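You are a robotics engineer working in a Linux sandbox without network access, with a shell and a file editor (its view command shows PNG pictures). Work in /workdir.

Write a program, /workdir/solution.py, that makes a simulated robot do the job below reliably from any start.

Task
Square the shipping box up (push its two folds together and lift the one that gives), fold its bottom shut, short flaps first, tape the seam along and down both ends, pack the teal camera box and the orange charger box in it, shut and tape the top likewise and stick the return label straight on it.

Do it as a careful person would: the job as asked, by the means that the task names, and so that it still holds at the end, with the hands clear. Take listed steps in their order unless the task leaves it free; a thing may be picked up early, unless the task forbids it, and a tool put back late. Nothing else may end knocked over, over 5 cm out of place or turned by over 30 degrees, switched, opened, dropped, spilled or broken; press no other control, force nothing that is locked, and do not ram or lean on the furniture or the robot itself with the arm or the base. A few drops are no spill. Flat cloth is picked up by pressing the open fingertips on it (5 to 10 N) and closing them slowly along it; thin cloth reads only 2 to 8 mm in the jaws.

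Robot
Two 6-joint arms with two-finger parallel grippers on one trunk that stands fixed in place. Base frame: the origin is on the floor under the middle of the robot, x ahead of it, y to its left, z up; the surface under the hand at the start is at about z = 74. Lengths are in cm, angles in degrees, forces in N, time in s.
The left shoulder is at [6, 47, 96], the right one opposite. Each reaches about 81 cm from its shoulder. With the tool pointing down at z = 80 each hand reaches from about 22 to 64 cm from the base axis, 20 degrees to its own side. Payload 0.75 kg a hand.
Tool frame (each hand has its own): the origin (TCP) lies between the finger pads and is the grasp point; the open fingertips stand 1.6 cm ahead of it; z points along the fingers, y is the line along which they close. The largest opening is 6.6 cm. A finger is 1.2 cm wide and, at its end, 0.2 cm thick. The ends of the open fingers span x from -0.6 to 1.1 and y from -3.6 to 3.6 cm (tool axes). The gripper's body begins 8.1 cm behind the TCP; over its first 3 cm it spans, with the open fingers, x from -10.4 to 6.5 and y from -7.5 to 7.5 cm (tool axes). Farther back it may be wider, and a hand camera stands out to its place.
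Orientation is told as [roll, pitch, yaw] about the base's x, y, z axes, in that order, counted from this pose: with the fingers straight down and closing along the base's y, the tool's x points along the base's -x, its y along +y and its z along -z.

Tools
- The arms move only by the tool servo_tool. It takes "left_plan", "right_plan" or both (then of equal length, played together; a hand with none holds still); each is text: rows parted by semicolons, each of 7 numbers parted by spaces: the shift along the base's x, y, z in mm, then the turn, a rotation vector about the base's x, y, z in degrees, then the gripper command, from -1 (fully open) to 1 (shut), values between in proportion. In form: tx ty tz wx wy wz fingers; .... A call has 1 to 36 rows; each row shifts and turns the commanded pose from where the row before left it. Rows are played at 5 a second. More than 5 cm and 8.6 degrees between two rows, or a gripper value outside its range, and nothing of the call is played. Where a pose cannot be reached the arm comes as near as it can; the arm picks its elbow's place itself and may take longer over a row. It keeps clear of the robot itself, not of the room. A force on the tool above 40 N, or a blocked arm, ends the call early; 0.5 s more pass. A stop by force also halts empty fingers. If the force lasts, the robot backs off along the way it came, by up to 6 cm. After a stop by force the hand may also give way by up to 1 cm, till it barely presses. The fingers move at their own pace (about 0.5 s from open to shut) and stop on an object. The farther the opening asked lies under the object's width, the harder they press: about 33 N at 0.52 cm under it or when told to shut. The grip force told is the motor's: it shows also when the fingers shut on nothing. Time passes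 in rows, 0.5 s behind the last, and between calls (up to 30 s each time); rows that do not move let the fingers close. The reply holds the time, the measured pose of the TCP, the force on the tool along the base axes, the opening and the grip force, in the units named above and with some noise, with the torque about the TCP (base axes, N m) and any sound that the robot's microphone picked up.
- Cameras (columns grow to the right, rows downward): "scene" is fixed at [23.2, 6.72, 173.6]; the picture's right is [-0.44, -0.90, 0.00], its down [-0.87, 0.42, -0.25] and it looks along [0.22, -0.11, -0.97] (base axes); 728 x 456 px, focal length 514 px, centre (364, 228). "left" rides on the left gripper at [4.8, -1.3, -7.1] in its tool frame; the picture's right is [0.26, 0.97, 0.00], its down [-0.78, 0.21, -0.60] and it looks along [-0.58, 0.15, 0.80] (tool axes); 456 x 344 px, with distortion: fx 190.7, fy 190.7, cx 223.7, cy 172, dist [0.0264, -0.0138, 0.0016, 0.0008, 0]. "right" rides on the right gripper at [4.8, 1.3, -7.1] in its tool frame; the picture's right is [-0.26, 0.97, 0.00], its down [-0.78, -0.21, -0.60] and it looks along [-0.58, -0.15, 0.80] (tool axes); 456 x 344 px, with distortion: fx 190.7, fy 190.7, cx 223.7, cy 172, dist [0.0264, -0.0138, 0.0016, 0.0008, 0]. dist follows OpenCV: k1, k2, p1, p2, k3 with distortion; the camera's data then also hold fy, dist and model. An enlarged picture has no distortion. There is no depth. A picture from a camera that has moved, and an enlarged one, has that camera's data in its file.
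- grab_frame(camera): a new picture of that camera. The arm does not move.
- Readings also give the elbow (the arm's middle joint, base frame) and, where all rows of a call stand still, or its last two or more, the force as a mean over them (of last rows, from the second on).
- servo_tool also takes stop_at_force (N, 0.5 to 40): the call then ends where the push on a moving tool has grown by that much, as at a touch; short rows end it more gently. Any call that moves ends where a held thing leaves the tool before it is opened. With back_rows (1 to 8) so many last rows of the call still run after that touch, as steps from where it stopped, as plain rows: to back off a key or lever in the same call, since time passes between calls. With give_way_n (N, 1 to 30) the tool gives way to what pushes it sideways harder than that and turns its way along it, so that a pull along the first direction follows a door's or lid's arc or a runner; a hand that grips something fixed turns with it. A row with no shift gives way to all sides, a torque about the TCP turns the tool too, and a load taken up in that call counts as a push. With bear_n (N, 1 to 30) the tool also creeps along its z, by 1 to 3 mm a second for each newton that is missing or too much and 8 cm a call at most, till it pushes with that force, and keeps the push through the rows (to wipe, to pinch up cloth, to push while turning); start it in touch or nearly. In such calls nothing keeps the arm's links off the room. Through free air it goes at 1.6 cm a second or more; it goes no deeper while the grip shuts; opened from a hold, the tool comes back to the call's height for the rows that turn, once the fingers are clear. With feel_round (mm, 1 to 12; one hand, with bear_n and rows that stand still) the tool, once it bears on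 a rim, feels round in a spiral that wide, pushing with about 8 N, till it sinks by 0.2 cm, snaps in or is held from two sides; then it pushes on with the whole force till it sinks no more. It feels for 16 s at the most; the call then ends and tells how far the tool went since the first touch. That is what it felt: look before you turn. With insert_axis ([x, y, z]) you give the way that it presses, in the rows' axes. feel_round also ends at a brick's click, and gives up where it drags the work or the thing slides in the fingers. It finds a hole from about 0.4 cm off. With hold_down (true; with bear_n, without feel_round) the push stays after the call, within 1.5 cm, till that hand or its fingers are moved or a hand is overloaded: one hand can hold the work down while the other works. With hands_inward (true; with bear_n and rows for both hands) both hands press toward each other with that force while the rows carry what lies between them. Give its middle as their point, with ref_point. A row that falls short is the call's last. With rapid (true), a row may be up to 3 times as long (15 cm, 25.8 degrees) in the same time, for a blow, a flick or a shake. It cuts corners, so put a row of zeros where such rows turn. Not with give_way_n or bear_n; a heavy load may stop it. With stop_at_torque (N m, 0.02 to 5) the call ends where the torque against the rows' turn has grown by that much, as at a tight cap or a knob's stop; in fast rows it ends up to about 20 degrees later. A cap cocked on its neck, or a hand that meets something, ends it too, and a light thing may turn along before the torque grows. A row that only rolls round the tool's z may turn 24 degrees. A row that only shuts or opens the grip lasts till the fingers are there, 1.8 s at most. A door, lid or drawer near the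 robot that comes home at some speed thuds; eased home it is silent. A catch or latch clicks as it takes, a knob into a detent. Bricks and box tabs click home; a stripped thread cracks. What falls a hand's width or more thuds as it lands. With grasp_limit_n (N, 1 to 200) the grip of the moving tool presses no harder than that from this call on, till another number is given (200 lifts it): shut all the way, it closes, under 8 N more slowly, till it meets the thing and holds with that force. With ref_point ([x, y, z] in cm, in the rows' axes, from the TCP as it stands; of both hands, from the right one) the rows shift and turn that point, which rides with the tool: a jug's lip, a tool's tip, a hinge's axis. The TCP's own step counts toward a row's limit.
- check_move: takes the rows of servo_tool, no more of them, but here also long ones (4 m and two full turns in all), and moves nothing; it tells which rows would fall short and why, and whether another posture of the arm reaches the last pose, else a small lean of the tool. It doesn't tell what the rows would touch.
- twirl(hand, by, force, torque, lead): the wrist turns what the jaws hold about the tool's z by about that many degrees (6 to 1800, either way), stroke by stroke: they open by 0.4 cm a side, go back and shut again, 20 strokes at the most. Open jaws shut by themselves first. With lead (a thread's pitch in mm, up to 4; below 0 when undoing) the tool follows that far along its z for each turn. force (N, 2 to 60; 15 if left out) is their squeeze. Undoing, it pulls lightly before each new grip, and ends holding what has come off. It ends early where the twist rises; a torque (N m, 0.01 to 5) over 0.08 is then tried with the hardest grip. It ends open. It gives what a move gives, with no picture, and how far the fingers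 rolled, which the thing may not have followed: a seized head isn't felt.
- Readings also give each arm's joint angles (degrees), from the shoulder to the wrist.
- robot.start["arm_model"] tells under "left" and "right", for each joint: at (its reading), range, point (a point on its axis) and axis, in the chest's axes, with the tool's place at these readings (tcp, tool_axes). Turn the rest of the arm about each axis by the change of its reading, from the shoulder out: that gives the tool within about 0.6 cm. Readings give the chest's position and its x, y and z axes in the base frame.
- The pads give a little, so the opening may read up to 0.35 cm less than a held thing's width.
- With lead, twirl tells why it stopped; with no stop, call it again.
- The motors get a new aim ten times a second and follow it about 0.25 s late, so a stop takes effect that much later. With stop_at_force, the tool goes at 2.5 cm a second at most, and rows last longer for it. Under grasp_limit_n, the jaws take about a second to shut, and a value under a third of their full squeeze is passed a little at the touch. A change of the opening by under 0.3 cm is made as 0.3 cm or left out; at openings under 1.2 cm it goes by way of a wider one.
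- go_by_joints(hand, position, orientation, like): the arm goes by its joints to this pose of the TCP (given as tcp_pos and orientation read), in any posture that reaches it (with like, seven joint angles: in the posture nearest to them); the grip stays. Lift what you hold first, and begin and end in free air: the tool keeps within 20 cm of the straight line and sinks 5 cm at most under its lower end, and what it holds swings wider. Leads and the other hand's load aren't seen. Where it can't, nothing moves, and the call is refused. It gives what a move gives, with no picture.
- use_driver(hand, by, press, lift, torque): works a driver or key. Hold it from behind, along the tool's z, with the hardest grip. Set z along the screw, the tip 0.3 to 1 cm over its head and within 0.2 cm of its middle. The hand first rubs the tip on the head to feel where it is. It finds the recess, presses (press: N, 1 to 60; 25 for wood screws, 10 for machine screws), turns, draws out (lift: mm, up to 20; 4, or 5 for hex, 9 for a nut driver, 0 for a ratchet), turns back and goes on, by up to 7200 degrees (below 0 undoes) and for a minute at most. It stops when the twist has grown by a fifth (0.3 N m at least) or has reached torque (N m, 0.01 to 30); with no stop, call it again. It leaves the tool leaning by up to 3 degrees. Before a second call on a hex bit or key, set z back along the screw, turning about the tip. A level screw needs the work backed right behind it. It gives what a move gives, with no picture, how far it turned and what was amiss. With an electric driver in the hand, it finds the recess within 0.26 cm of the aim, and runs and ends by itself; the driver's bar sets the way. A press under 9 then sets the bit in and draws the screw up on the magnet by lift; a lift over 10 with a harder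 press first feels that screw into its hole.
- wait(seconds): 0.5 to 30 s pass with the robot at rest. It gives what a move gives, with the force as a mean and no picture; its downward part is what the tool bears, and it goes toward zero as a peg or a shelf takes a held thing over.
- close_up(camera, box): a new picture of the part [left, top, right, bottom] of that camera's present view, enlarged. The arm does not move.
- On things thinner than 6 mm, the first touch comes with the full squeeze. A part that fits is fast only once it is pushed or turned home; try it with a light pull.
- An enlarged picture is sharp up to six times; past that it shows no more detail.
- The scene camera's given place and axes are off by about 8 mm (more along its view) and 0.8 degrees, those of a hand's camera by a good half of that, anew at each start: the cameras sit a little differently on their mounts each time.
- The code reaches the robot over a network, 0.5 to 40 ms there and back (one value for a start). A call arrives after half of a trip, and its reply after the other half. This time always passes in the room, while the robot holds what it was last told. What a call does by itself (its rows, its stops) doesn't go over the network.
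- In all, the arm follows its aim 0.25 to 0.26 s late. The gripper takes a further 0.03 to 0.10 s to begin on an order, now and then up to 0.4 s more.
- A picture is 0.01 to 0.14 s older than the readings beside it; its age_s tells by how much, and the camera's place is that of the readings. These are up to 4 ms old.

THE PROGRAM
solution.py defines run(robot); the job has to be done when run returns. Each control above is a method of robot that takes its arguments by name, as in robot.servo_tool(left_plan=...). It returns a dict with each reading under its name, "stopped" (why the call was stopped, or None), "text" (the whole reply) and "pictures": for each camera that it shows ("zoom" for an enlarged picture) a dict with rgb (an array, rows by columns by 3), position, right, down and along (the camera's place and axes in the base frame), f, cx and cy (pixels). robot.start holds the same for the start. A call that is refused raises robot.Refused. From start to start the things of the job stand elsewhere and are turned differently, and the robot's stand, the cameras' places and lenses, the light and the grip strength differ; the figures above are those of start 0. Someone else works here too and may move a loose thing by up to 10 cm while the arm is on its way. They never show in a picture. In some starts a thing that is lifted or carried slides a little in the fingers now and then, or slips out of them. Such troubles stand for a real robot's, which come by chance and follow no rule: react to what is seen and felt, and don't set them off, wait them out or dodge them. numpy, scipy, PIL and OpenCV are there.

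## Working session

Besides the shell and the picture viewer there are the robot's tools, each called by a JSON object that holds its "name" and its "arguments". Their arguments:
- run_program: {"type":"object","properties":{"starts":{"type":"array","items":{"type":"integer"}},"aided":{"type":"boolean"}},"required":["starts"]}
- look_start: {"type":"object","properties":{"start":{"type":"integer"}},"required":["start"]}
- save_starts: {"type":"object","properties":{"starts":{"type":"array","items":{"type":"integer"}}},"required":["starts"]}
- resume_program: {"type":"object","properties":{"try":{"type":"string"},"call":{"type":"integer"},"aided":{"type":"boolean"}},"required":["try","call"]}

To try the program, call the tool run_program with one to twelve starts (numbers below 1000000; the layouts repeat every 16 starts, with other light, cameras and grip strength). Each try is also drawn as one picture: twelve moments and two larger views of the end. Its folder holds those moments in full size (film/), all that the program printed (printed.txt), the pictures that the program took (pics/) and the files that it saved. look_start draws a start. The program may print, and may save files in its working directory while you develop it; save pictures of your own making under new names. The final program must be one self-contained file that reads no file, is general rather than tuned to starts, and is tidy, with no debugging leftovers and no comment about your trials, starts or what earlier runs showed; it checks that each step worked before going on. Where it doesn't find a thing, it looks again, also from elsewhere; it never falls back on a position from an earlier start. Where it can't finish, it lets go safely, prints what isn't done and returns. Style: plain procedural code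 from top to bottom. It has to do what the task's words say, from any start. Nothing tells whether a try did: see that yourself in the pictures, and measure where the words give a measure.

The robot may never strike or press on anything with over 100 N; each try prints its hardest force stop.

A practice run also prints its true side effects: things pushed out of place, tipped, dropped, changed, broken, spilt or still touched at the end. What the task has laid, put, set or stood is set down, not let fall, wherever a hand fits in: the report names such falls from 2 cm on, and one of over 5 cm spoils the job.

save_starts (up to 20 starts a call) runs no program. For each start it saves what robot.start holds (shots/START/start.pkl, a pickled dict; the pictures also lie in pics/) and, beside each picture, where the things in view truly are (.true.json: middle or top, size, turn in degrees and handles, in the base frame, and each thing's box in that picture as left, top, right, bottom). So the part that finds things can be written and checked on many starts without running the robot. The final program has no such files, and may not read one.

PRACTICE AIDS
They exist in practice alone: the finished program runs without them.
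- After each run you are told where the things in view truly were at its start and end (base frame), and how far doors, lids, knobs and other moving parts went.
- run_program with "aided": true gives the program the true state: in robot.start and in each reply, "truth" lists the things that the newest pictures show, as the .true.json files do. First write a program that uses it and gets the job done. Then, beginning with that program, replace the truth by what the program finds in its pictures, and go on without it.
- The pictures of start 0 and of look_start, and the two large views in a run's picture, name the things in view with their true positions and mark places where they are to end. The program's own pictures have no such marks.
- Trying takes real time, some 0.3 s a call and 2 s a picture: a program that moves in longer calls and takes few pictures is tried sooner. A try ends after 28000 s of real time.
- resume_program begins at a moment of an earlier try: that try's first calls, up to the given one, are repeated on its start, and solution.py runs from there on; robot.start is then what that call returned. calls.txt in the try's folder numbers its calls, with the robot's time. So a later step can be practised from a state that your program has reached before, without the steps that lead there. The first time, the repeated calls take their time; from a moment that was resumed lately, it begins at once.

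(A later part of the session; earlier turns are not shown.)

View /workdir/pics/m.png

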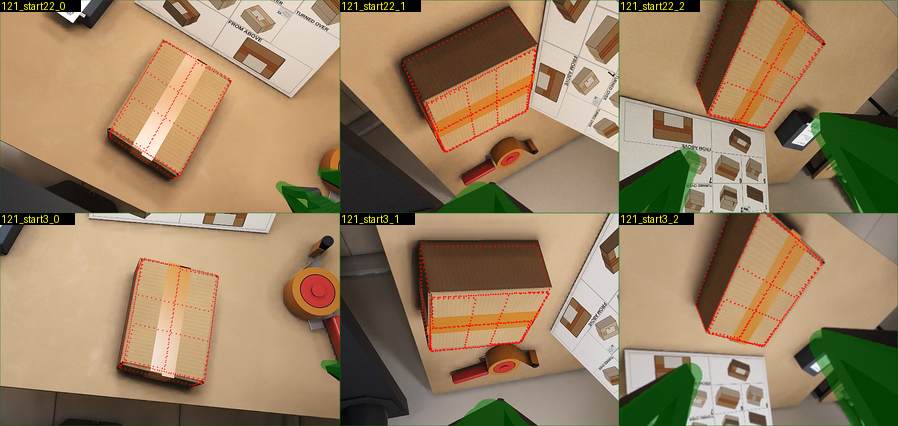

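```bash
cd /workdir && cat dev/core.py
```

```text
import math

import cv2
import numpy as np
from scipy import ndimage, optimize
from scipy.spatial.transform import Rotation

HANDS = ('left', 'right')
SIDE = {'left': 1, 'right': -1}
X, Y, Z = np.eye(3)
DOWN = np.diag([-1., 1., -1.])
FREE = np.zeros(3)
EMPTY = (0., FREE, FREE)                    # a hand's load: its weight, its middle and the point that it pushes with
OPEN, SHUT = -1., 1.
TIP = 1.6                                   # fingertips ahead of the TCP
BULK = np.array([(-10.4, 0, -8.1), (-10.4, 0, -11.1), (6.5, 0, -8.1), (0, 7.5, -11.1), (0, -7.5, -11.1), (0, 0, -20)])    # the hand's outline
FINGERS = np.array([(x * (.7 + .2 * back), y * (3.6 + .4 * back), TIP - back) for x in (1, -1) for y in (1, -1) for back in range(10)])
OUTLINE = np.vstack([FINGERS, BULK, [(x, side * y, z) for x, y in ((-10.4, 2.5), (-6, 2.5), (-2, 7.5), (2, 7.5))
                                     for side in (1, -1) for z in (-8.1, -11.1)]])
UPPER, FORE, WRIST, CRANK = 30.585, 30., 20., 11.23
LOWEST = np.array([-175, -104, 2, -175, -105, -175.])
HIGHEST = np.array([175, 70, 178, 175, 126, 175.])
HOME = np.array([15., -19., 102.])                   # shoulder and elbow angles of an arm held high at its side
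INWARD = np.array([48., -24., 100.])                 # and of one held high toward the middle
FRICTION = np.array([.2, .48, .48, .2, .24, .2])     # degrees that a moving joint trails its aim
SAG = np.array([0, .02, .012, .02, .02, 0])          # degrees per cm of lever under gravity
GIVE = np.array([.5, .27, .21, .7, .45, 5.]) / 100     # degrees that a joint yields per N cm
S = {}                                      # what the program knows at the moment


class Amiss(Exception):
    """A step has not done what it should."""


# ---------------------------------------------------------------- geometry

def expect(good, trouble):
    if not good:
        raise Amiss(trouble)


def sin(a):
    return np.sin(np.radians(a))


def cos(a):
    return np.cos(np.radians(a))


def unit(v):
    return np.array(v, float) / np.linalg.norm(v)


def wrap(a, period=360.):
    return (a + period / 2) % period - period / 2


def heading(a):
    return np.array([cos(a), sin(a), 0.])


def bearing(v):
    return math.degrees(math.atan2(v[1], v[0]))


def turn(axis, degrees):
    x, y, z = unit(axis)
    k = np.array([[0, -z, y], [z, 0, -x], [-y, x, 0]])
    return np.eye(3) + sin(degrees) * k + (1 - cos(degrees)) * k @ k


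def turn_between(a, b):
    return Rotation.from_matrix(b @ a.T).as_rotvec(degrees=True)


def between(a, b, part):
    return a[0] + (b[0] - a[0]) * part, Rotation.from_rotvec(turn_between(a[1], b[1]) * part, degrees=True).as_matrix() @ a[1]


def tool(z, x=None, y=None):
    """Tool axes with the fingers along z, and the tool's x or y as near as can be to the one given."""
    z = unit(z)
    if x is None:
        x = np.cross(y, z)
    x = unit(x - z * (np.array(x) @ z))
    return np.column_stack([x, np.cross(z, x), z])


def at_tip(point, axes):
    return np.array(point, float) - TIP * axes[:, 2]


def gap(width):
    return 1 - 2 * width / 6.6


# ---------------------------------------------------------------- the arms' model

def chain(hand, q):
    """Joint points, joint axes, TCP and tool axes at these joint angles."""
    s = SIDE[hand]
    shoulder = S['shoulder'][hand]
    m = turn(Z, -s * q[0])
    axes = [-s * Z, m[:, 1], m[:, 1]]
    elbow = shoulder + UPPER * m @ [sin(q[1] + CRANK), 0, cos(q[1] + CRANK)]
    m = m @ turn(Y, q[1] + q[2])
    axes.append(-s * m[:, 2])
    wrist = elbow + FORE * m[:, 2]
    m = m @ turn(Z, -s * q[3])
    axes.append(m[:, 1])
    m = m @ turn(Y, q[4])
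    axes.append(-s * m[:, 2])
    m = m @ turn(Z, -s * q[5])
    return np.array([shoulder, shoulder, elbow, wrist, wrist, wrist]), np.array(axes), wrist + WRIST * m[:, 2], m


def solve(hand, pos, axes, near=None):
    """Joint angles for a pose: the posture nearest to near, else both postures; None where it is out of reach."""
    s = SIDE[hand]
    d = pos - WRIST * axes[:, 2] - S['shoulder'][hand]
    reach = np.linalg.norm(d)
    if not 5 < reach < UPPER + FORE - .1:
        return None
    slope = math.degrees(math.acos(d[2] / reach))
    q1 = slope - CRANK - math.degrees(math.acos((UPPER ** 2 + reach ** 2 - FORE ** 2) / (2 * UPPER * reach)))
    q2 = slope - q1 + math.degrees(math.acos((FORE ** 2 + reach ** 2 - UPPER ** 2) / (2 * FORE * reach)))
    m = (turn(Z, bearing(d)) @ turn(Y, q1 + q2)).T @ axes
    q3, q4, q5 = -s * bearing(m[:, 2]), math.degrees(math.acos(np.clip(m[2, 2], -1, 1))), -s * bearing([-m[2, 0], m[2, 1]])
    both = np.array([[-s * bearing(d), q1, q2, q3, q4, q5], [-s * bearing(d), q1, q2, wrap(q3 + 180), -q4, wrap(q5 + 180)]])
    if near is None:
        return both
    both = near + wrap(both - near)
    return both[np.abs(both - near).sum(1).argmin()]


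def slack(q):
    """How many degrees the joints stay from their ends."""
    return -99. if q is None else min((q - LOWEST).min(), (HIGHEST - q).min(), q[2] - 27)


def trace(hand, poses, q):
    """The least slack of the joints, and of the hand to the robot's own base, on the way through these poses from posture q."""
    least = slack(q)
    for a, b in zip(poses, poses[1:]):
        count = 1 + int(max(np.linalg.norm(b[0] - a[0]) / 3, np.linalg.norm(turn_between(a[1], b[1])) / 8))
        for k in range(count):
            pos, axes = between(a, b, (k + 1) / count)
            q, last = solve(hand, pos, axes, q), q
            if q is None:
                return -99.
            if pos[0] < 40 and pos[2] < 92:
                pos, axes = chain(hand, q - S['offset'][hand])[2:]
            x, _, z = (pos + BULK @ axes.T).T
            least = min(least, slack(q), 45 - np.abs(q - last).max(), 6 * np.max([x - 18, z - 87.5, (x + .65 * z - 72.6) / 1.2], axis=0).min())
    return least


def posture(hand, poses):
    """The posture at the first of these poses from which the arm gets through them best, and its slack."""
    both = solve(hand, *poses[0][:2])
    if both is None:
        return None, -99.
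    slacks = [trace(hand, poses, q) for q in both]
    best = np.argmax([min(least, 12) - .01 * np.abs(q - S['joints'][hand]).sum() for q, least in zip(both, slacks)])
    return both[best], slacks[best]


def leaning(hand, tip, axes, spare=3):
    """These tool axes, leant toward the shoulder as far as it takes to bring the fingertips to tip."""
    about = np.cross(tip - S['shoulder'][hand], Z)
    for angle in range(0, 70, 2):
        leant = turn(about, angle) @ axes
        if posture(hand, [(at_tip(tip, leant), leant)])[1] > spare:
            return leant
    return axes


# ---------------------------------------------------------------- the readings

def call(name, **arguments):
    try:
        reply = getattr(S['robot'], name)(**arguments)
    except S['robot'].Refused as refusal:
        raise Amiss(refusal) from None
    if 'left_tcp_pos' in reply:
        S['now'] = reply
        S['heard'] += str(reply.get('heard') or '')
    return reply


def reading(hand, reply=None):
    """The TCP and the tool axes as they are read."""
    reply = reply or S['now']
    return (np.array(reply[hand + '_tcp_pos'], float),
            Rotation.from_euler('xyz', reply[hand + '_orientation'], degrees=True).as_matrix() @ DOWN)


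def joints(hand):
    return np.delete(np.array(S['now'][hand + '_joint angles'], float), 2) + S['offset'][hand]


def pose(hand):
    """The TCP and the tool axes, put right by what is known of the joints' zero points."""
    q = joints(hand)
    (pos, axes), true, read = reading(hand), chain(hand, q)[2:], chain(hand, q - S['offset'][hand])[2:]
    return pos + true[0] - read[0], true[1] @ read[1].T @ axes


def force(hand):
    return np.array(S['now'][hand + '_contact_force'], float)


def opening(hand):
    return S['now'][hand + '_width']


def resync(hand):
    """After a stop the commanded pose is the one that is read."""
    S['aim'][hand], S['goal'][hand], S['joints'][hand] = reading(hand), pose(hand), joints(hand)
    S['lead'][hand], S['push'][hand] = np.zeros(6), FREE


def begin(robot):
    start = robot.start
    S.update(robot=robot, now=start, heard='', held={}, aim={}, goal={}, joints={}, lead={}, push={}, grip=dict.fromkeys(HANDS, OPEN))
    S['first'] = {name: value for name, value in start.items() if name.startswith(HANDS)}
    S['shoulder'] = {hand: np.array(start['chest position']) + start['arm_model'][hand]['point'][1] for hand in HANDS}
    S['offset'] = dict.fromkeys(HANDS, np.zeros(6))
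    S['load'] = dict.fromkeys(HANDS, EMPTY)
    S['cameras'] = start['pictures']
    S['mount'] = dict.fromkeys(S['cameras'], np.zeros(6))
    for hand in HANDS:
        resync(hand)


# ---------------------------------------------------------------- moving the soft arms

def aim_for(hand, pos, axes, push):
    """The command that brings a soft arm to this pose and makes it push there with this force."""
    last = S['joints'][hand]
    q = solve(hand, pos, axes, last)
    if q is None:
        return pos, axes
    points, joint_axes, tcp, m = chain(hand, q)
    weight, middle, nose = S['load'][hand]
    own, load, levers = (np.cross(joint_axes, tcp + m @ at - points) for at in (FREE, middle, nose))
    change = q - last + .3 * GIVE * (levers @ (push - S['push'][hand]))
    S['joints'][hand], S['push'][hand] = q, push
    S['lead'][hand] = np.clip(S['lead'][hand] + 3 * change, -FRICTION, FRICTION)
    return chain(hand, q - S['offset'][hand] + S['lead'][hand] + SAG * own[:, 2] + GIVE * (levers @ push + weight * load[:, 2]))[2:]


def row_to(hand, pos, axes, grip, push):
    aim = aim_for(hand, pos, axes, push)
    shift, twist = aim[0] - S['aim'][hand][0], turn_between(S['aim'][hand][1], aim[1])
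    part = min(1., 4.95 / max(np.linalg.norm(shift), 1e-9), 8.5 / max(np.linalg.norm(twist), 1e-9))
    S['aim'][hand] = (S['aim'][hand][0] + part * shift,
                      Rotation.from_rotvec(part * twist, degrees=True).as_matrix() @ S['aim'][hand][1])
    S['goal'][hand], S['grip'][hand] = (pos, axes), grip
    return ' '.join('%.3f' % v for v in (*(10 * part * shift), *(part * twist), grip))


def move(step=3.5, twist=7., left=None, right=None, **options):
    """Take one hand or both through lists of (TCP, axes, grip, push); what is None or left out stays as it is."""
    ways = {hand: way for hand, way in zip(HANDS, (left, right)) if way}
    last = {hand: (*S['goal'][hand], S['grip'][hand], S['push'][hand]) for hand in ways}
    rows = []
    for i in range(max(len(way) for way in ways.values())):
        ends, count = {}, 1
        for hand, way in ways.items():
            given = (*way[min(i, len(way) - 1)], None, None, None)
            ends[hand] = [old if new is None else new for old, new in zip(last[hand], given)]
            count = max(count, np.linalg.norm(ends[hand][0] - last[hand][0]) / step,
                        np.linalg.norm(turn_between(last[hand][1], ends[hand][1])) / twist,
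                        np.linalg.norm(ends[hand][3] - last[hand][3]) / 4)
        count = math.ceil(count - 1e-6)
        for k in range(1, count + 1):
            rows.append({hand: (*between(last[hand], end, k / count), end[2], last[hand][3] + (end[3] - last[hand][3]) * k / count)
                         for hand, end in ends.items()})
        last = ends
    for first in range(0, len(rows), 36):
        reply = call('servo_tool', **{hand + '_plan': ';'.join(row_to(hand, *row[hand]) for row in rows[first:first + 36])
                                      for hand in ways}, **options)
        if reply['stopped'] or 'out of reach' in reply['text']:
            for hand in ways:
                resync(hand)
            if reply['stopped']:
                raise Amiss(reply['stopped'])
            break


def go(hand, pos=None, axes=None, grip=None, push=None, **options):
    move(**{hand: [(pos, axes, grip, push)]}, **options)


def shift(hand, by, **options):
    go(hand, S['goal'][hand][0] + by, **options)


def creep(hand, pos, way):
    """Take a short step to pos, allowing along this way for what the hand has been off its last goal."""
    go(hand, pos + way * np.clip(.8 * (S['goal'][hand][0] - pose(hand)[0]) @ way, -.3, .3), step=.4)


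def touch(hand, way=-Z, reach=4., step=.25):
    """Feel along this way in short steps till the hand is held up; gives the TCP there."""
    behind, borne = [], []
    for _ in range(int(reach / step)):
        shift(hand, step * way)
        behind.append((S['goal'][hand][0] - pose(hand)[0]) @ way)
        borne.append(-force(hand) @ way)
        hard = borne[-1] > 20 or len(borne) > 2 and borne[-1] > max(borne[-2] + 8, 13)
        if hard or behind[-1] - min(behind) > .25 and borne[-1] > max(min(borne) + 4, 10):
            shift(hand, -way * behind[-1])
            return S['goal'][hand][0]
    raise Amiss('the hand met nothing')


def set_grip(hand, grip, rows=3, **options):
    move(**{hand: [(None, None, grip)] * rows}, **options)


def pinch(hand, least, most, what):
    """Shut the fingers, and see that they hold something between so thin and so thick."""
    if S['grip'][hand] != SHUT:
        set_grip(hand, SHUT, 5)
    expect(least < opening(hand) < most, 'the fingers missed ' + what)


def trim(*hands):
    """Let the hands come to rest in free air, and take what they are off their goals for a drift of the commanded pose."""
    call('wait', seconds=.5)
    for hand in hands:
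        (pos, axes), goal, aim = pose(hand), S['goal'][hand], S['aim'][hand]
        S['aim'][hand] = aim[0] + pos - goal[0], axes @ goal[1].T @ aim[1]


# ---------------------------------------------------------------- changing postures

def glide(**targets):
    """Take the arms to these joint angles, each joint turning evenly."""
    count = max(math.ceil(np.abs(q - S['joints'][hand]).max() / 12) for hand, q in targets.items())
    ways = {hand: [chain(hand, S['joints'][hand] + (q - S['joints'][hand]) * (k + 1) / count)[2:] for k in range(count)]
            for hand, q in targets.items() if np.abs(q - S['joints'][hand]).max() > 1}
    if ways:
        move(**ways, step=4.5, twist=8)


def by_joints(hand, q):
    """Send the arm to these joint angles; tells whether it went."""
    like = q - S['offset'][hand]
    pos, axes = chain(hand, like)[2:]
    try:
        call('go_by_joints', hand=hand, position=pos.tolist(), like=np.insert(like, 2, 0).tolist(),
             orientation=Rotation.from_matrix(axes @ DOWN).as_euler('xyz', degrees=True).tolist())
    except Amiss:
        return False
    resync(hand)
    S['aim'][hand] = pos, axes
    return True


def swing(hand, q):
    """At the high place, turn the wrist to these angles; a flip is made by the joints, with the wrist nearly straight."""
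    twist, bend, roll = S['joints'][hand][3:]
    if bend * q[4] < 0 or abs(twist - q[3]) > 100:
        zero = S['offset'][hand][4]
        glide(**{hand: np.append(HOME, (twist, zero + math.copysign(15, bend), roll))})
        any(by_joints(hand, np.append(HOME, (q[3], zero + math.copysign(bent, q[4]), q[5]))) for bent in (12, 6, 20))
    glide(**{hand: np.append(HOME, q[3:])})


def parked(hand):
    return np.abs(S['joints'][hand][:3] - HOME).max() < 2


def park(*hands):
    glide(**{hand: np.append(HOME, S['joints'][hand][3:]) for hand in hands})


def ready(**ways):
    """By way of the high place at their sides, bring hands to the first of these poses, in the posture that suits the rest."""
    postures = {hand: posture(hand, way)[0] for hand, way in ways.items()}
    expect(all(q is not None for q in postures.values()), 'the work is out of reach')
    park(*ways)
    for hand, q in postures.items():
        swing(hand, q)
    glide(**postures)
    trim(*ways)


def let_go(*hands):
    """Set down what is held, draw the hands back and up from the work, and park them.

    What a hand has set down or lost is from then on expected under that hand."""
    hands, ways = hands or HANDS, {}
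    for hand in hands:
        if hand in S['held']:
            if opening(hand) > 1:
                go(hand, push=FREE)
                touch(hand, reach=30, step=.7)
            name, S['load'][hand] = S['held'].pop(hand), EMPTY
            S['at'][name] = np.append(pose(hand)[0][:2], S['table']), S['at'][name][1]
        if not parked(hand):
            (pos, axes), width = pose(hand), opening(hand)
            back = pos - 5 * axes[:, 2] + Z
            ways[hand] = [(pos, axes, gap(min(width + 1.5, 6.6)) if width > .1 else None, FREE)] * 3 + [(back,), (back + 7 * Z,)]
    if ways:
        move(**ways, step=1.5)
    park(*hands)
```

```bash
cd /workdir && sed -n 1,345p dev/steps.py
```

```text
TAKE, GRASP = turn(Y, 97), turn(Y, 94)      # the tool's axes in those of the tape gun: as it lies, as it hangs
HOLD = np.array([.8, -1.7, -6.5])           # the TCP in the gun's axes
NOSE = GRASP.T @ ([0, -5, 14] - HOLD)       # the gun's roller in the tool's axes
CARD = (.1, .6)                             # what a pinched flap reads in the jaws


# ---------------------------------------------------------------- choosing poses

def lean(toward, degrees):
    """The way the fingers point when they lean by so much from straight down toward this level direction."""
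    return toward * sin(degrees) - Z * cos(degrees)


def leeway(pos, axes, *things):
    """How far the open hand stays from these things."""
    points = pos + OUTLINE @ axes.T
    return min(np.maximum(apart(points, name), points[:, 2] - S['table'] - HEIGHTS[name]).min() for name in things)


def merit(hand, way, enough=5):
    """How well a hand gets through these poses, by the slack of its joints and by how far it stays from the feeder and the gun."""
    return min(posture(hand, way)[1], enough) + 5 * min(2.5, *(leeway(*place[:2], LABEL, GUN) for place in way))


def either_roll(hand, tips, z, **side):
    """Of the two ways to roll the tool about z, the one that suits these fingertip places better."""
    axes = tool(z, **side)
    return max((axes, axes @ np.diag([-1, -1, 1])),
               key=lambda a: min(posture(hand, [(at_tip(t, a), a) for t in tips])[1], 15) - 20 * a[2, 0])


# ---------------------------------------------------------------- squaring the box

def drag_flat(to, yaw):
    """Press on the flat box with both hands and slide it to its place; the left hand stays on it.

    Where that hand doesn't reach the middle of the upper wall, it makes do with a nearer spot; tells whether it did reach."""
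    c, u, v = frame()
    spin = turn(Z, wrap(yaw - bearing(u)))

    def pressing(hand, spot, toward, slant):
        axes = either_roll(hand, [c + spot, to + spin @ spot], lean(toward, slant), y=np.cross(toward, Z))
        return [(at_tip(place + m @ spot + up * Z, m @ axes), m @ axes)
                for place, m, up in ((c, np.eye(3), 10), (c, np.eye(3), 1.2), (to, spin, 1.2))]
    inward = unit((to - S['shoulder']['left']) * [1, 1, 0])
    choices = [pressing('left', spot, toward, 40) for spot, toward in ((-u, -u), (-u, inward), (7 * u - 2 * v, inward), (9 * u - 9 * v, inward))]
    ways = dict(left=max(choices, key=lambda way: min(posture('left', way)[1], 5)), right=pressing('right', 2 * v - 20 * u, u, 15))
    ready(**ways)
    still_there(BOX)
    move(**{hand: [(way[1][0] + 4 * Z, None, OPEN), (way[1][0] + 1.2 * Z,)] for hand, way in ways.items()}, step=2)
    heights = {hand: touch(hand)[2] for hand in HANDS}
    ends = {hand: np.append(way[2][0][:2], heights[hand]) for hand, way in ways.items()}
    move(**{hand: [(None, None, None, -8 * Z), (ends[hand], way[2][1])] for hand, way in ways.items()}, step=1.2, twist=3)
    for _ in range(3):
        lags = {hand: (ends[hand] - pose(hand)[0]) * [1, 1, 0] for hand in HANDS}
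        if max(map(np.linalg.norm, lags.values())) > .5:
            move(**{hand: [(S['goal'][hand][0] + .8 * lags[hand],)] for hand in HANDS}, step=.5)
    move(**{hand: [((S['goal'][hand][0] + ends[hand]) / 2,)] for hand in HANDS})
    S['at'][BOX] = to, yaw
    go('right', push=FREE)
    move(right=[(S['goal']['right'][0] + 10 * Z,)], left=[(None, None, None, -20 * Z)])
    return ways['left'] is choices[0]


def bend_back_flap():
    """Wedge a finger under the upper long flap on the robot's side and bend it back till it stands up by itself."""
    c, u, v = frame()
    edge, hinge = c - 16 * u - 13.1 * v, c - 16 * u - 5.1 * v + .9 * Z

    def wedging(point, slant):
        axes = tool(lean(v, slant), x=-u)
        return at_tip(point, axes) + 3.3 * axes[:, 1] * np.sign(axes[2, 1]), axes
    slant = max(range(50, 21, -4), key=lambda slant: min(posture('right', [wedging(edge - 1.2 * v + up * Z, slant) for up in (6, -.4)])[1], 3))
    at, axes = lambda point: wedging(point, slant)[0], wedging(edge, slant)[1]
    ready(right=[(at(edge - 8 * u + 15 * Z), axes), (at(edge), axes), (at(edge + 12 * v + 6 * Z), axes)])
    move(right=[(at(edge - 1.2 * v + 6 * Z), None, OPEN), (at(edge - 1.2 * v + 1.2 * Z),)], step=2)
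    down = touch('right')
    off = Z * (down - at(edge))[2]
    go('right', down + .8 * Z)
    for ahead in (0, .6, 1.2, 1.8, 2.3):
        creep('right', down + .42 * Z + ahead * v, Z)
    move(right=[(down + .9 * Z + 2.3 * v,), (down + Z + 3.7 * v,)], step=.3)
    arc = lambda a: at(hinge + 6 * (Z * sin(a) - v * cos(a))) + off
    move(right=[(arc(a),) for a in range(10, 161, 10)], step=1.1)
    call('wait', seconds=3)
    move(right=[(arc(a),) for a in (140, 120, 100, 80)] + [(arc(60) - 3 * v,), (arc(60) - 3 * v + 6 * Z,)], step=2)
    move(left=[(None, None, None, FREE), (S['goal']['left'][0] + 10 * Z + 6 * u,)])
    S['box']['flaps'] = (0, 0, -88, 0)


def pinning(c, u, v):
    """The poses in which the right fingertips come down on the lower long flap of the flat box, leant well back."""
    pin = c - 8.8 * u - 8.3 * v
    ways = [[(at_tip(pin + off, axes), axes) for off in (5 * Z - 3 * v, 1.6 * Z, .4 * Z)]
            for aside, slant in ((.3, 42), (.6, 42), (1, 46), (1, 42), (1, 38), (1, 34), (1, 30), (1, 25))
            for axes in [tool(lean(unit(v + aside * u), slant), x=-u)]]
    return max(ways, key=lambda way: min(posture('right', way)[1], 3))[:2]


def crack_walls():
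    """Pin the lower flap and lift the upper wall by its flap, so that the stiff new creases give."""
    c, u, v = frame()
    pin, hold = pinning(c, u, v), c - 7 * u - 5.4 * v + 6.8 * Z
    lifted = lambda a: hold + 16 * (u * (1 - cos(a)) + Z * sin(a))
    grasp = max(([(hold - 7 * axes[:, 2], axes), (hold, axes), (lifted(45), axes)]
                 for slant in (45, 52, 59) for axes in [either_roll('left', [hold], lean(-u, slant), y=v)]),
                key=lambda way: min(posture('left', way)[1], 4))
    axes = grasp[0][1]

    def toward_flap(part, back):
        aslant = turn(np.cross(v, axes[:, 2]), part * np.clip(.5 * (90 + long_flaps()['left']), 0, 13)) @ axes
        return hold - (9.6 + back) * axes[:, 2] + 9.6 * aslant[:, 2], aslant
    ready(right=[(pin[0][0] + 8 * Z, pin[0][1]), *pin], left=grasp)
    still_there(BOX)
    move(right=[(None, None, SHUT), *pin], step=2)
    touch('right')
    go('right', push=-20 * Z)
    move(left=[(*toward_flap(1, 6), gap(6)), toward_flap(1, 0), toward_flap(.4, 0)], step=1.5, twist=4)
    pinch('left', *CARD, 'the flap')
    move(left=[(lifted(a), axes) for a in (0, 5, 10, 20, 30, 45)], step=1.2)
    pinch('left', *CARD, 'the flap')
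    go('right', push=FREE)
    move(right=[(S['goal']['right'][0] + Z,), (S['goal']['right'][0] - 4 * v + 5 * Z,)], step=2)
    move(left=[(lifted(a),) for a in (30, 20, 12)], step=1.5)
    set_grip('left', OPEN)
    move(left=[(S['goal']['left'][0] - 9 * axes[:, 2],)], right=[(S['goal']['right'][0] + 6 * Z,)])
    S['box']['wall'] = 10


def on_fold(knee, u, a, side, forked):
    """The right hand's pose on the rising fold, with the walls at angle a: forked over it, or behind it with the fingers' edges."""
    along = u * cos(a) - Z * sin(a)
    corner = knee - 16 * along - .45 * (u * sin(a) + Z * cos(a))
    if forked:
        tilt = 27 if a <= 90 else math.degrees(math.asin(.42 * sin(a)))
        axes = tool(lean(u, tilt), x=side * np.cross(u, Z))
        tip = corner + 2.5 * (axes[:, 2] if a < 90 - tilt else along) + 3.3 * (u * cos(tilt) + Z * sin(tilt))
    else:
        axes = tool(lean(u, np.interp(a, (10, 45, 90), (20, -2, -24))), x=side * u)
        tip = corner + 2.2 * axes[:, 2] - (.85 * side + .25) * axes[:, 0]
    return at_tip(tip + max(S['table'] + .4 - tip[2], 0) * Z, axes), axes


def push_folds():
    """Push the box's two folds together, so that the right one rises: up to square, or if it is half up, so far past that it stays."""
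    c, u, v = frame()
    forked, first = S['box']['wall'] > 27, max(S['box']['wall'] - 4, 6)
    angles = [first] + [a for a in range(16, 107 if forked else 80, 9) if a > first]
    slid = lambda a: (0 if forked else -5) * u * (cos(first) - cos(a))
    shove = lambda a: min(a / 4, 6) * unit((22 + 16 * cos(a)) * u - 16 * sin(a) * Z)
    shoving = lambda a, side, off=0.: on_fold(c - 11 * u + .35 * Z + slid(a) + off, u, a, side, forked)

    def stopping(a, side, off=0.):
        axes = tool(lean(unit(.15 * v - u), np.interp(a, (50, 106), (28, 49))), x=side * v)
        return at_tip(c + 11.2 * u + slid(a) + off, axes), axes
    rights = {side: [shoving(first, side, off) for off in (12 * Z - 3 * u, Z - 2 * u)]
              + [shoving(a, side) for a in (*angles, 131 if forked else 79)] for side in (-1, 1)}
    lefts = {side: [stopping(first, side, 16 * Z + 4 * u)] + [stopping(a, side) for a in angles] for side in (-1, 1)}
    right, left = (max(ways, key=lambda side: merit(hand, ways[side], 4)) for hand, ways in (('right', rights), ('left', lefts)))
    ready(right=rights[right], left=lefts[left])
    still_there(BOX)
    move(left=[(*stopping(first, left, 1.5 * u + 8 * Z), SHUT), stopping(first, left, 1.5 * u + 1.2 * Z)],
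         right=[(*shoving(first, right, 5 * Z - 3 * u), OPEN if forked else gap(5)), shoving(first, right, 2 * Z - 2 * u)], step=2)
    low = ((touch('left') - stopping(first, left)[0])[2] + (0 if forked else .25)) * Z
    go('right', *shoving(first, right, float(forked) * Z - 2 * u))
    for k in range(0, len(angles), 3):
        move(right=[(*shoving(a, right), None, shove(a)) for a in angles[k:k + 3]],
             left=[(*stopping(a, left, low), None, -(shove(a) @ u) * u - forked * Z) for a in angles[k:k + 3]], step=1.)
    S['at'][BOX], S['box']['wall'] = (c + slid(79), bearing(u)), 78 if forked else 38
    away = [(None, None, None, FREE), stopping(angles[-1], left, 3 * u + 7 * Z), stopping(70, left, 16 * u + 14 * Z)]
    if forked:
        go('right', push=2 * u - 8 * Z)
        move(left=away)
        move(right=[(*shoving(a, right), None, u - 6 * Z) for a in (115, 124, 131)], step=1.)
    call('wait', seconds=25 if forked else 5)
    move(right=[(*shoving(a, right), None, FREE) for a in (range(120, 60, -10) if forked else range(70, 19, -10))], step=1.5)
    move(right=[(S['goal']['right'][0] + 8 * Z - 4 * u,)], left=None if forked else away)


# ---------------------------------------------------------------- moving the open box

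def stand_up(to, yaw):
    """Pinch the right short flap of the lying box and roll the box onto its far end."""
    c, u, v = frame()
    spin, wall = wrap(yaw - bearing(u)), S['box']['wall']
    hold, heel = c - 10.8 * u - 10.2 * v + 11 * (Z * sin(wall) - u * cos(wall)), c + 13.1 * v - 8 * u * cos(wall)

    def rolled(axes, a, up=0.):
        m = turn(Z, spin * a / 90) @ turn(u, a)
        return heel + (to - 8 * heading(yaw - 90) - heel) * a / 90 + up * Z + m @ (hold - heel), m @ axes

    def way(axes):
        return [(hold - 7 * axes[:, 2] + 6 * Z - 8 * u, axes), (hold - 6 * axes[:, 2], axes)] + [rolled(axes, a, 1.) for a in range(0, 91, 10)]
    axes = max((turn(v, (90 - wall) * part) @ tool(lean(v, slant), x=-Z) for part in (1, .6, .2) for slant in (60, 56, 52, 48, 44)),
               key=lambda axes: min(posture('right', way(axes))[1], 6))
    ready(right=way(axes))
    still_there(BOX)
    move(right=[(hold - 6 * axes[:, 2], None, OPEN), (hold,)], step=2)
    pinch('right', *CARD, 'the short flap')
    move(right=way(axes)[2:], step=1.5, twist=4)
    S['at'][BOX], S['box']['rim'] = (to, yaw), ON_FLAPS
    move(right=[rolled(axes, 90, -.2)], step=.4)
    set_grip('right', gap(4))
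    pos, axes = S['goal']['right']
    go('right', pos + 6 * Z, leaning('right', pos + 6 * Z + TIP * axes[:, 2], axes))


def carry(to, yaw):
    """Pinch the right short flap of the empty, open box and stand the box elsewhere."""
    c, u, v = frame()
    spin, hold = wrap(yaw - bearing(u)), -11.2 * u - 2 * v + (S['box']['rim'] + 4.5) * Z

    def carried(axes, part, up=0.):
        m = turn(Z, spin * part)
        return c + (to - c) * part + m @ hold + up * Z, m @ axes
    axes = max((tool(lean(v, 22), y=side * u) for side in (1, -1)),
               key=lambda axes: posture('right', [carried(axes, part) for part in (0, .3, .6, 1)])[1])
    way = [carried(axes, part, 1.2) for part in np.linspace(0, 1, 7)]
    ready(right=[(c + hold - 8 * axes[:, 2], axes), *way])
    still_there(BOX)
    move(right=[(None, None, OPEN), carried(axes, 0)], step=2)
    pinch('right', *CARD, 'the short flap')
    move(right=way, step=1.2, twist=4)
    S['at'][BOX] = to, yaw
    move(right=[carried(axes, 1, -.2)], step=.4)
    set_grip('right', gap(4))
    shift('right', -8 * S['goal']['right'][1][:, 2])


def turn_over(to, yaw):
    """Hold the box between both hands by its long walls and roll it half round, its open end swinging toward the robot."""
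    c, u, v = frame()
    corners = np.array([side * 11.2 * u + z * Z for side in (1, -1) for z in (-11.5, 6.8)])

    def holding(hand, part, a, out, up):
        across, tilt = heading(bearing(v) + wrap(yaw - bearing(u)) * part), np.interp(a, (0, 180), (13, -13))
        axes = turn(across, a + 20) @ tool(-SIDE[hand] * across * cos(tilt) - Z * sin(tilt), x=Z)
        return at_tip(c + (to - c) * part + (up - (corners @ turn(v, a)[2]).min()) * Z + SIDE[hand] * (8.2 + out) * across, axes), axes

    def both(places, squeeze=0., **options):
        move(**{hand: [(*holding(hand, *place), OPEN, -squeeze * SIDE[hand] * frame()[2]) for place in places] for hand in HANDS}, **options)
    rolling = [(1, a, 0, .8) for a in range(0, 181, 10)]
    ready(**{hand: [holding(hand, *place) for place in ((0, 0, 2, 8), (0, 0, 0, 0), *rolling)] for hand in HANDS})
    still_there(BOX)
    both([(0, 0, 2, 4), (0, 0, .8, 0)], step=2)
    both([(0, 0, 0, 0)], step=.4)
    both([(0, 0, 0, 0), (0, 0, 0, .8)], 10, step=.4)
    S['at'][BOX] = to, yaw
    for k in range(0, len(rolling), 5):
        both(rolling[k:k + 5], 10, step=1.2, twist=5)
    S['box'] = dict(rim=UPRIGHT, wall=90, flaps=FLAT)
    both([(1, 180, 0, -.7)], 10, step=.4)
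    both([(1, 180, *off) for off in ((0, -.7), (1.5, 0), (2, 6), (7, 14))], step=1.2)


# ---------------------------------------------------------------- folding the flaps

def crease_short_flaps(to, yaw):
    """Pinch both short flaps, pull the box square in its place, and bend them in so far that they keep it square."""
    (c, u, _), rim, flaps = frame(), S['box']['rim'], S['box']['flaps']
    first, skew, spin = dict(zip(HANDS, flaps[1::2])), S['box']['wall'] - 90, wrap(yaw - bearing(u))

    def holding(hand, part, a, back=0., up=0.):
        along = turn(Z, spin * part) @ u
        across = turn(Z, skew * (1 - part)) @ np.cross(along, Z)
        m = turn(across, SIDE[hand] * a)
        axes = tool(lean(-SIDE[hand] * across, 50 if hand == 'left' else 36), x=Z)
        hinge = c + (to - c) * part + SIDE[hand] * 11.2 * along + (2.7 + SIDE[hand] * .5) * across + (rim + up) * Z
        return hinge + m @ (6 * Z - back * axes[:, 2]), m @ axes
    ways = {hand: [holding(hand, 0, a, 7), holding(hand, 0, a)] + [holding(hand, *place, 0, up) for *place, up in
                                                                   ((0, a, .4), (1, a, .4), (1, a, 0), *((1, k, 0) for k in (10, 20, 32)))]
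            for hand, a in first.items()}
    ready(**ways)
    still_there(BOX)
    move(**{hand: [(None, None, OPEN), way[1]] for hand, way in ways.items()}, step=2)
    move(**{hand: [(None, None, SHUT)] * 4 for hand in HANDS})
    for hand in HANDS:
        pinch(hand, *CARD, 'a short flap')
    move(**{hand: way[2:5] for hand, way in ways.items()}, step=.7, twist=3)
    S['at'][BOX] = to, yaw
    for k in (5, 6, 7):
        move(**{hand: [(*way[k], None, -3 * SIDE[hand] * heading(yaw))] for hand, way in ways.items()}, step=.4, twist=3)
    call('wait', seconds=3)
    S['box'].update(wall=90, flaps=(flaps[0], 18, flaps[2], 18))
    move(**{hand: [(*holding(hand, 1, 18), None, FREE), *[(None, None, gap(4))] * 3, holding(hand, 1, 18, 7)] for hand in HANDS}, step=1.5, twist=4)


def on_short_flap(hand, c, u, rim, a, off=0., hold=False):
    """The pose and push of a hand whose shut fingertips bear on its short flap at angle a, or stand off it.

    A hand that is to hold the flap ends near the hinge and leant back, out of the long flaps' way."""
    out = SIDE[hand] * u
    if hold:
        a = min(a, 124)
        radius, slant = np.interp(a, (0, 40, 100), (7, 6, 4.3)), np.interp(a, (0, 100), (30, 44))
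    else:
        radius = np.interp(a, (0, 40), (6.4, 5.2) if hand == 'left' else (6.6, 5.5))
        slant = np.interp(a, (0, 90, 150), (30, 22, 0) if hand == 'left' else (8, 12, 0))
    outer = out * cos(a) + Z * sin(a)
    tip = c + 11.2 * out + (2.5 + .7 * hold) * np.cross(u, Z) + (rim - .3) * Z + radius * (Z * cos(a) - out * sin(a)) + (.6 + off) * outer
    axes = tool(lean(-out, slant), x=-out)
    if hand == 'right':
        axes = turn(u, -np.interp(a, (0, 80, 120), (28, 12, 0))) @ axes
    axes = leaning(hand, tip, axes)
    return at_tip(tip, axes), axes, None, -outer * (0 if off else np.interp(a, (0, 12, 40, 90), (2, 6, 5.5, 3)))


def fold_short_flaps(hold):
    """Push both short flaps in at once, so far down into the box that they spring back to about level.

    With hold, the near flap meets what is packed before that, and the left hand stays on it."""
    (c, u, _), rim, flaps = frame(), S['box']['rim'], S['box']['flaps']
    first = dict(zip(HANDS, np.clip(flaps[1::2], 0, 90)))
    at = lambda hand, a, off=0.: on_short_flap(hand, c, u, rim, max(a, first[hand]), off, hold and hand == 'left')
    angles = range(0, 151, 10)
    ready(**{hand: [(at(hand, 0, 4)[0] + 3 * Z, at(hand, 0, 7)[1])] + [at(hand, a) for a in angles] for hand in HANDS})
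    still_there(BOX)
    move(**{hand: [(*at(hand, 0, 4)[:2], SHUT), at(hand, 0, 1)] for hand in HANDS}, step=1.5)
    for part in (angles[:4], angles[4:10], angles[10:]):
        move(**{hand: [at(hand, a) for a in part] for hand in HANDS}, step=.7)
    S['box']['flaps'] = (flaps[0], 96, flaps[2], 96)
    call('wait', seconds=20)
    move(**{hand: [at(hand, a, .1) for a in (140, 120, 100, 90)] + [at(hand, 90, 6), at(hand, 80, 10)]
            for hand in HANDS[hold:]}, step=1.5)
    if hold:
        go('left', push=-11 * Z)


def long_flaps():
    return dict(left=S['box']['flaps'][2], right=S['box']['flaps'][0])


def pinching(hand, c, u, rim, style, a, back=0.):
    """The pose in which a hand has its long flap, standing at angle a, between the fingers."""
    roll, slant = style
    m, axes = turn(u, -SIDE[hand] * a), tool(lean(-u, slant), x=roll * u)
    return c + (2.8 + 4 * SIDE[hand]) * u + SIDE[hand] * 8.2 * np.cross(u, Z) + rim * Z + m @ (5.5 * Z - back * axes[:, 2]), m @ axes


def pinch_long_flaps(then, to, yaw):
    """Pinch long flaps and slide the box to its place, ready to bend them to these angles.

    Gives a function for a hand's pose there, with its flap at some angle."""
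    (c, u, _), rim, angles = frame(), S['box']['rim'], long_flaps()
    styles, ways, spin = {}, {}, wrap(yaw - bearing(u))
```

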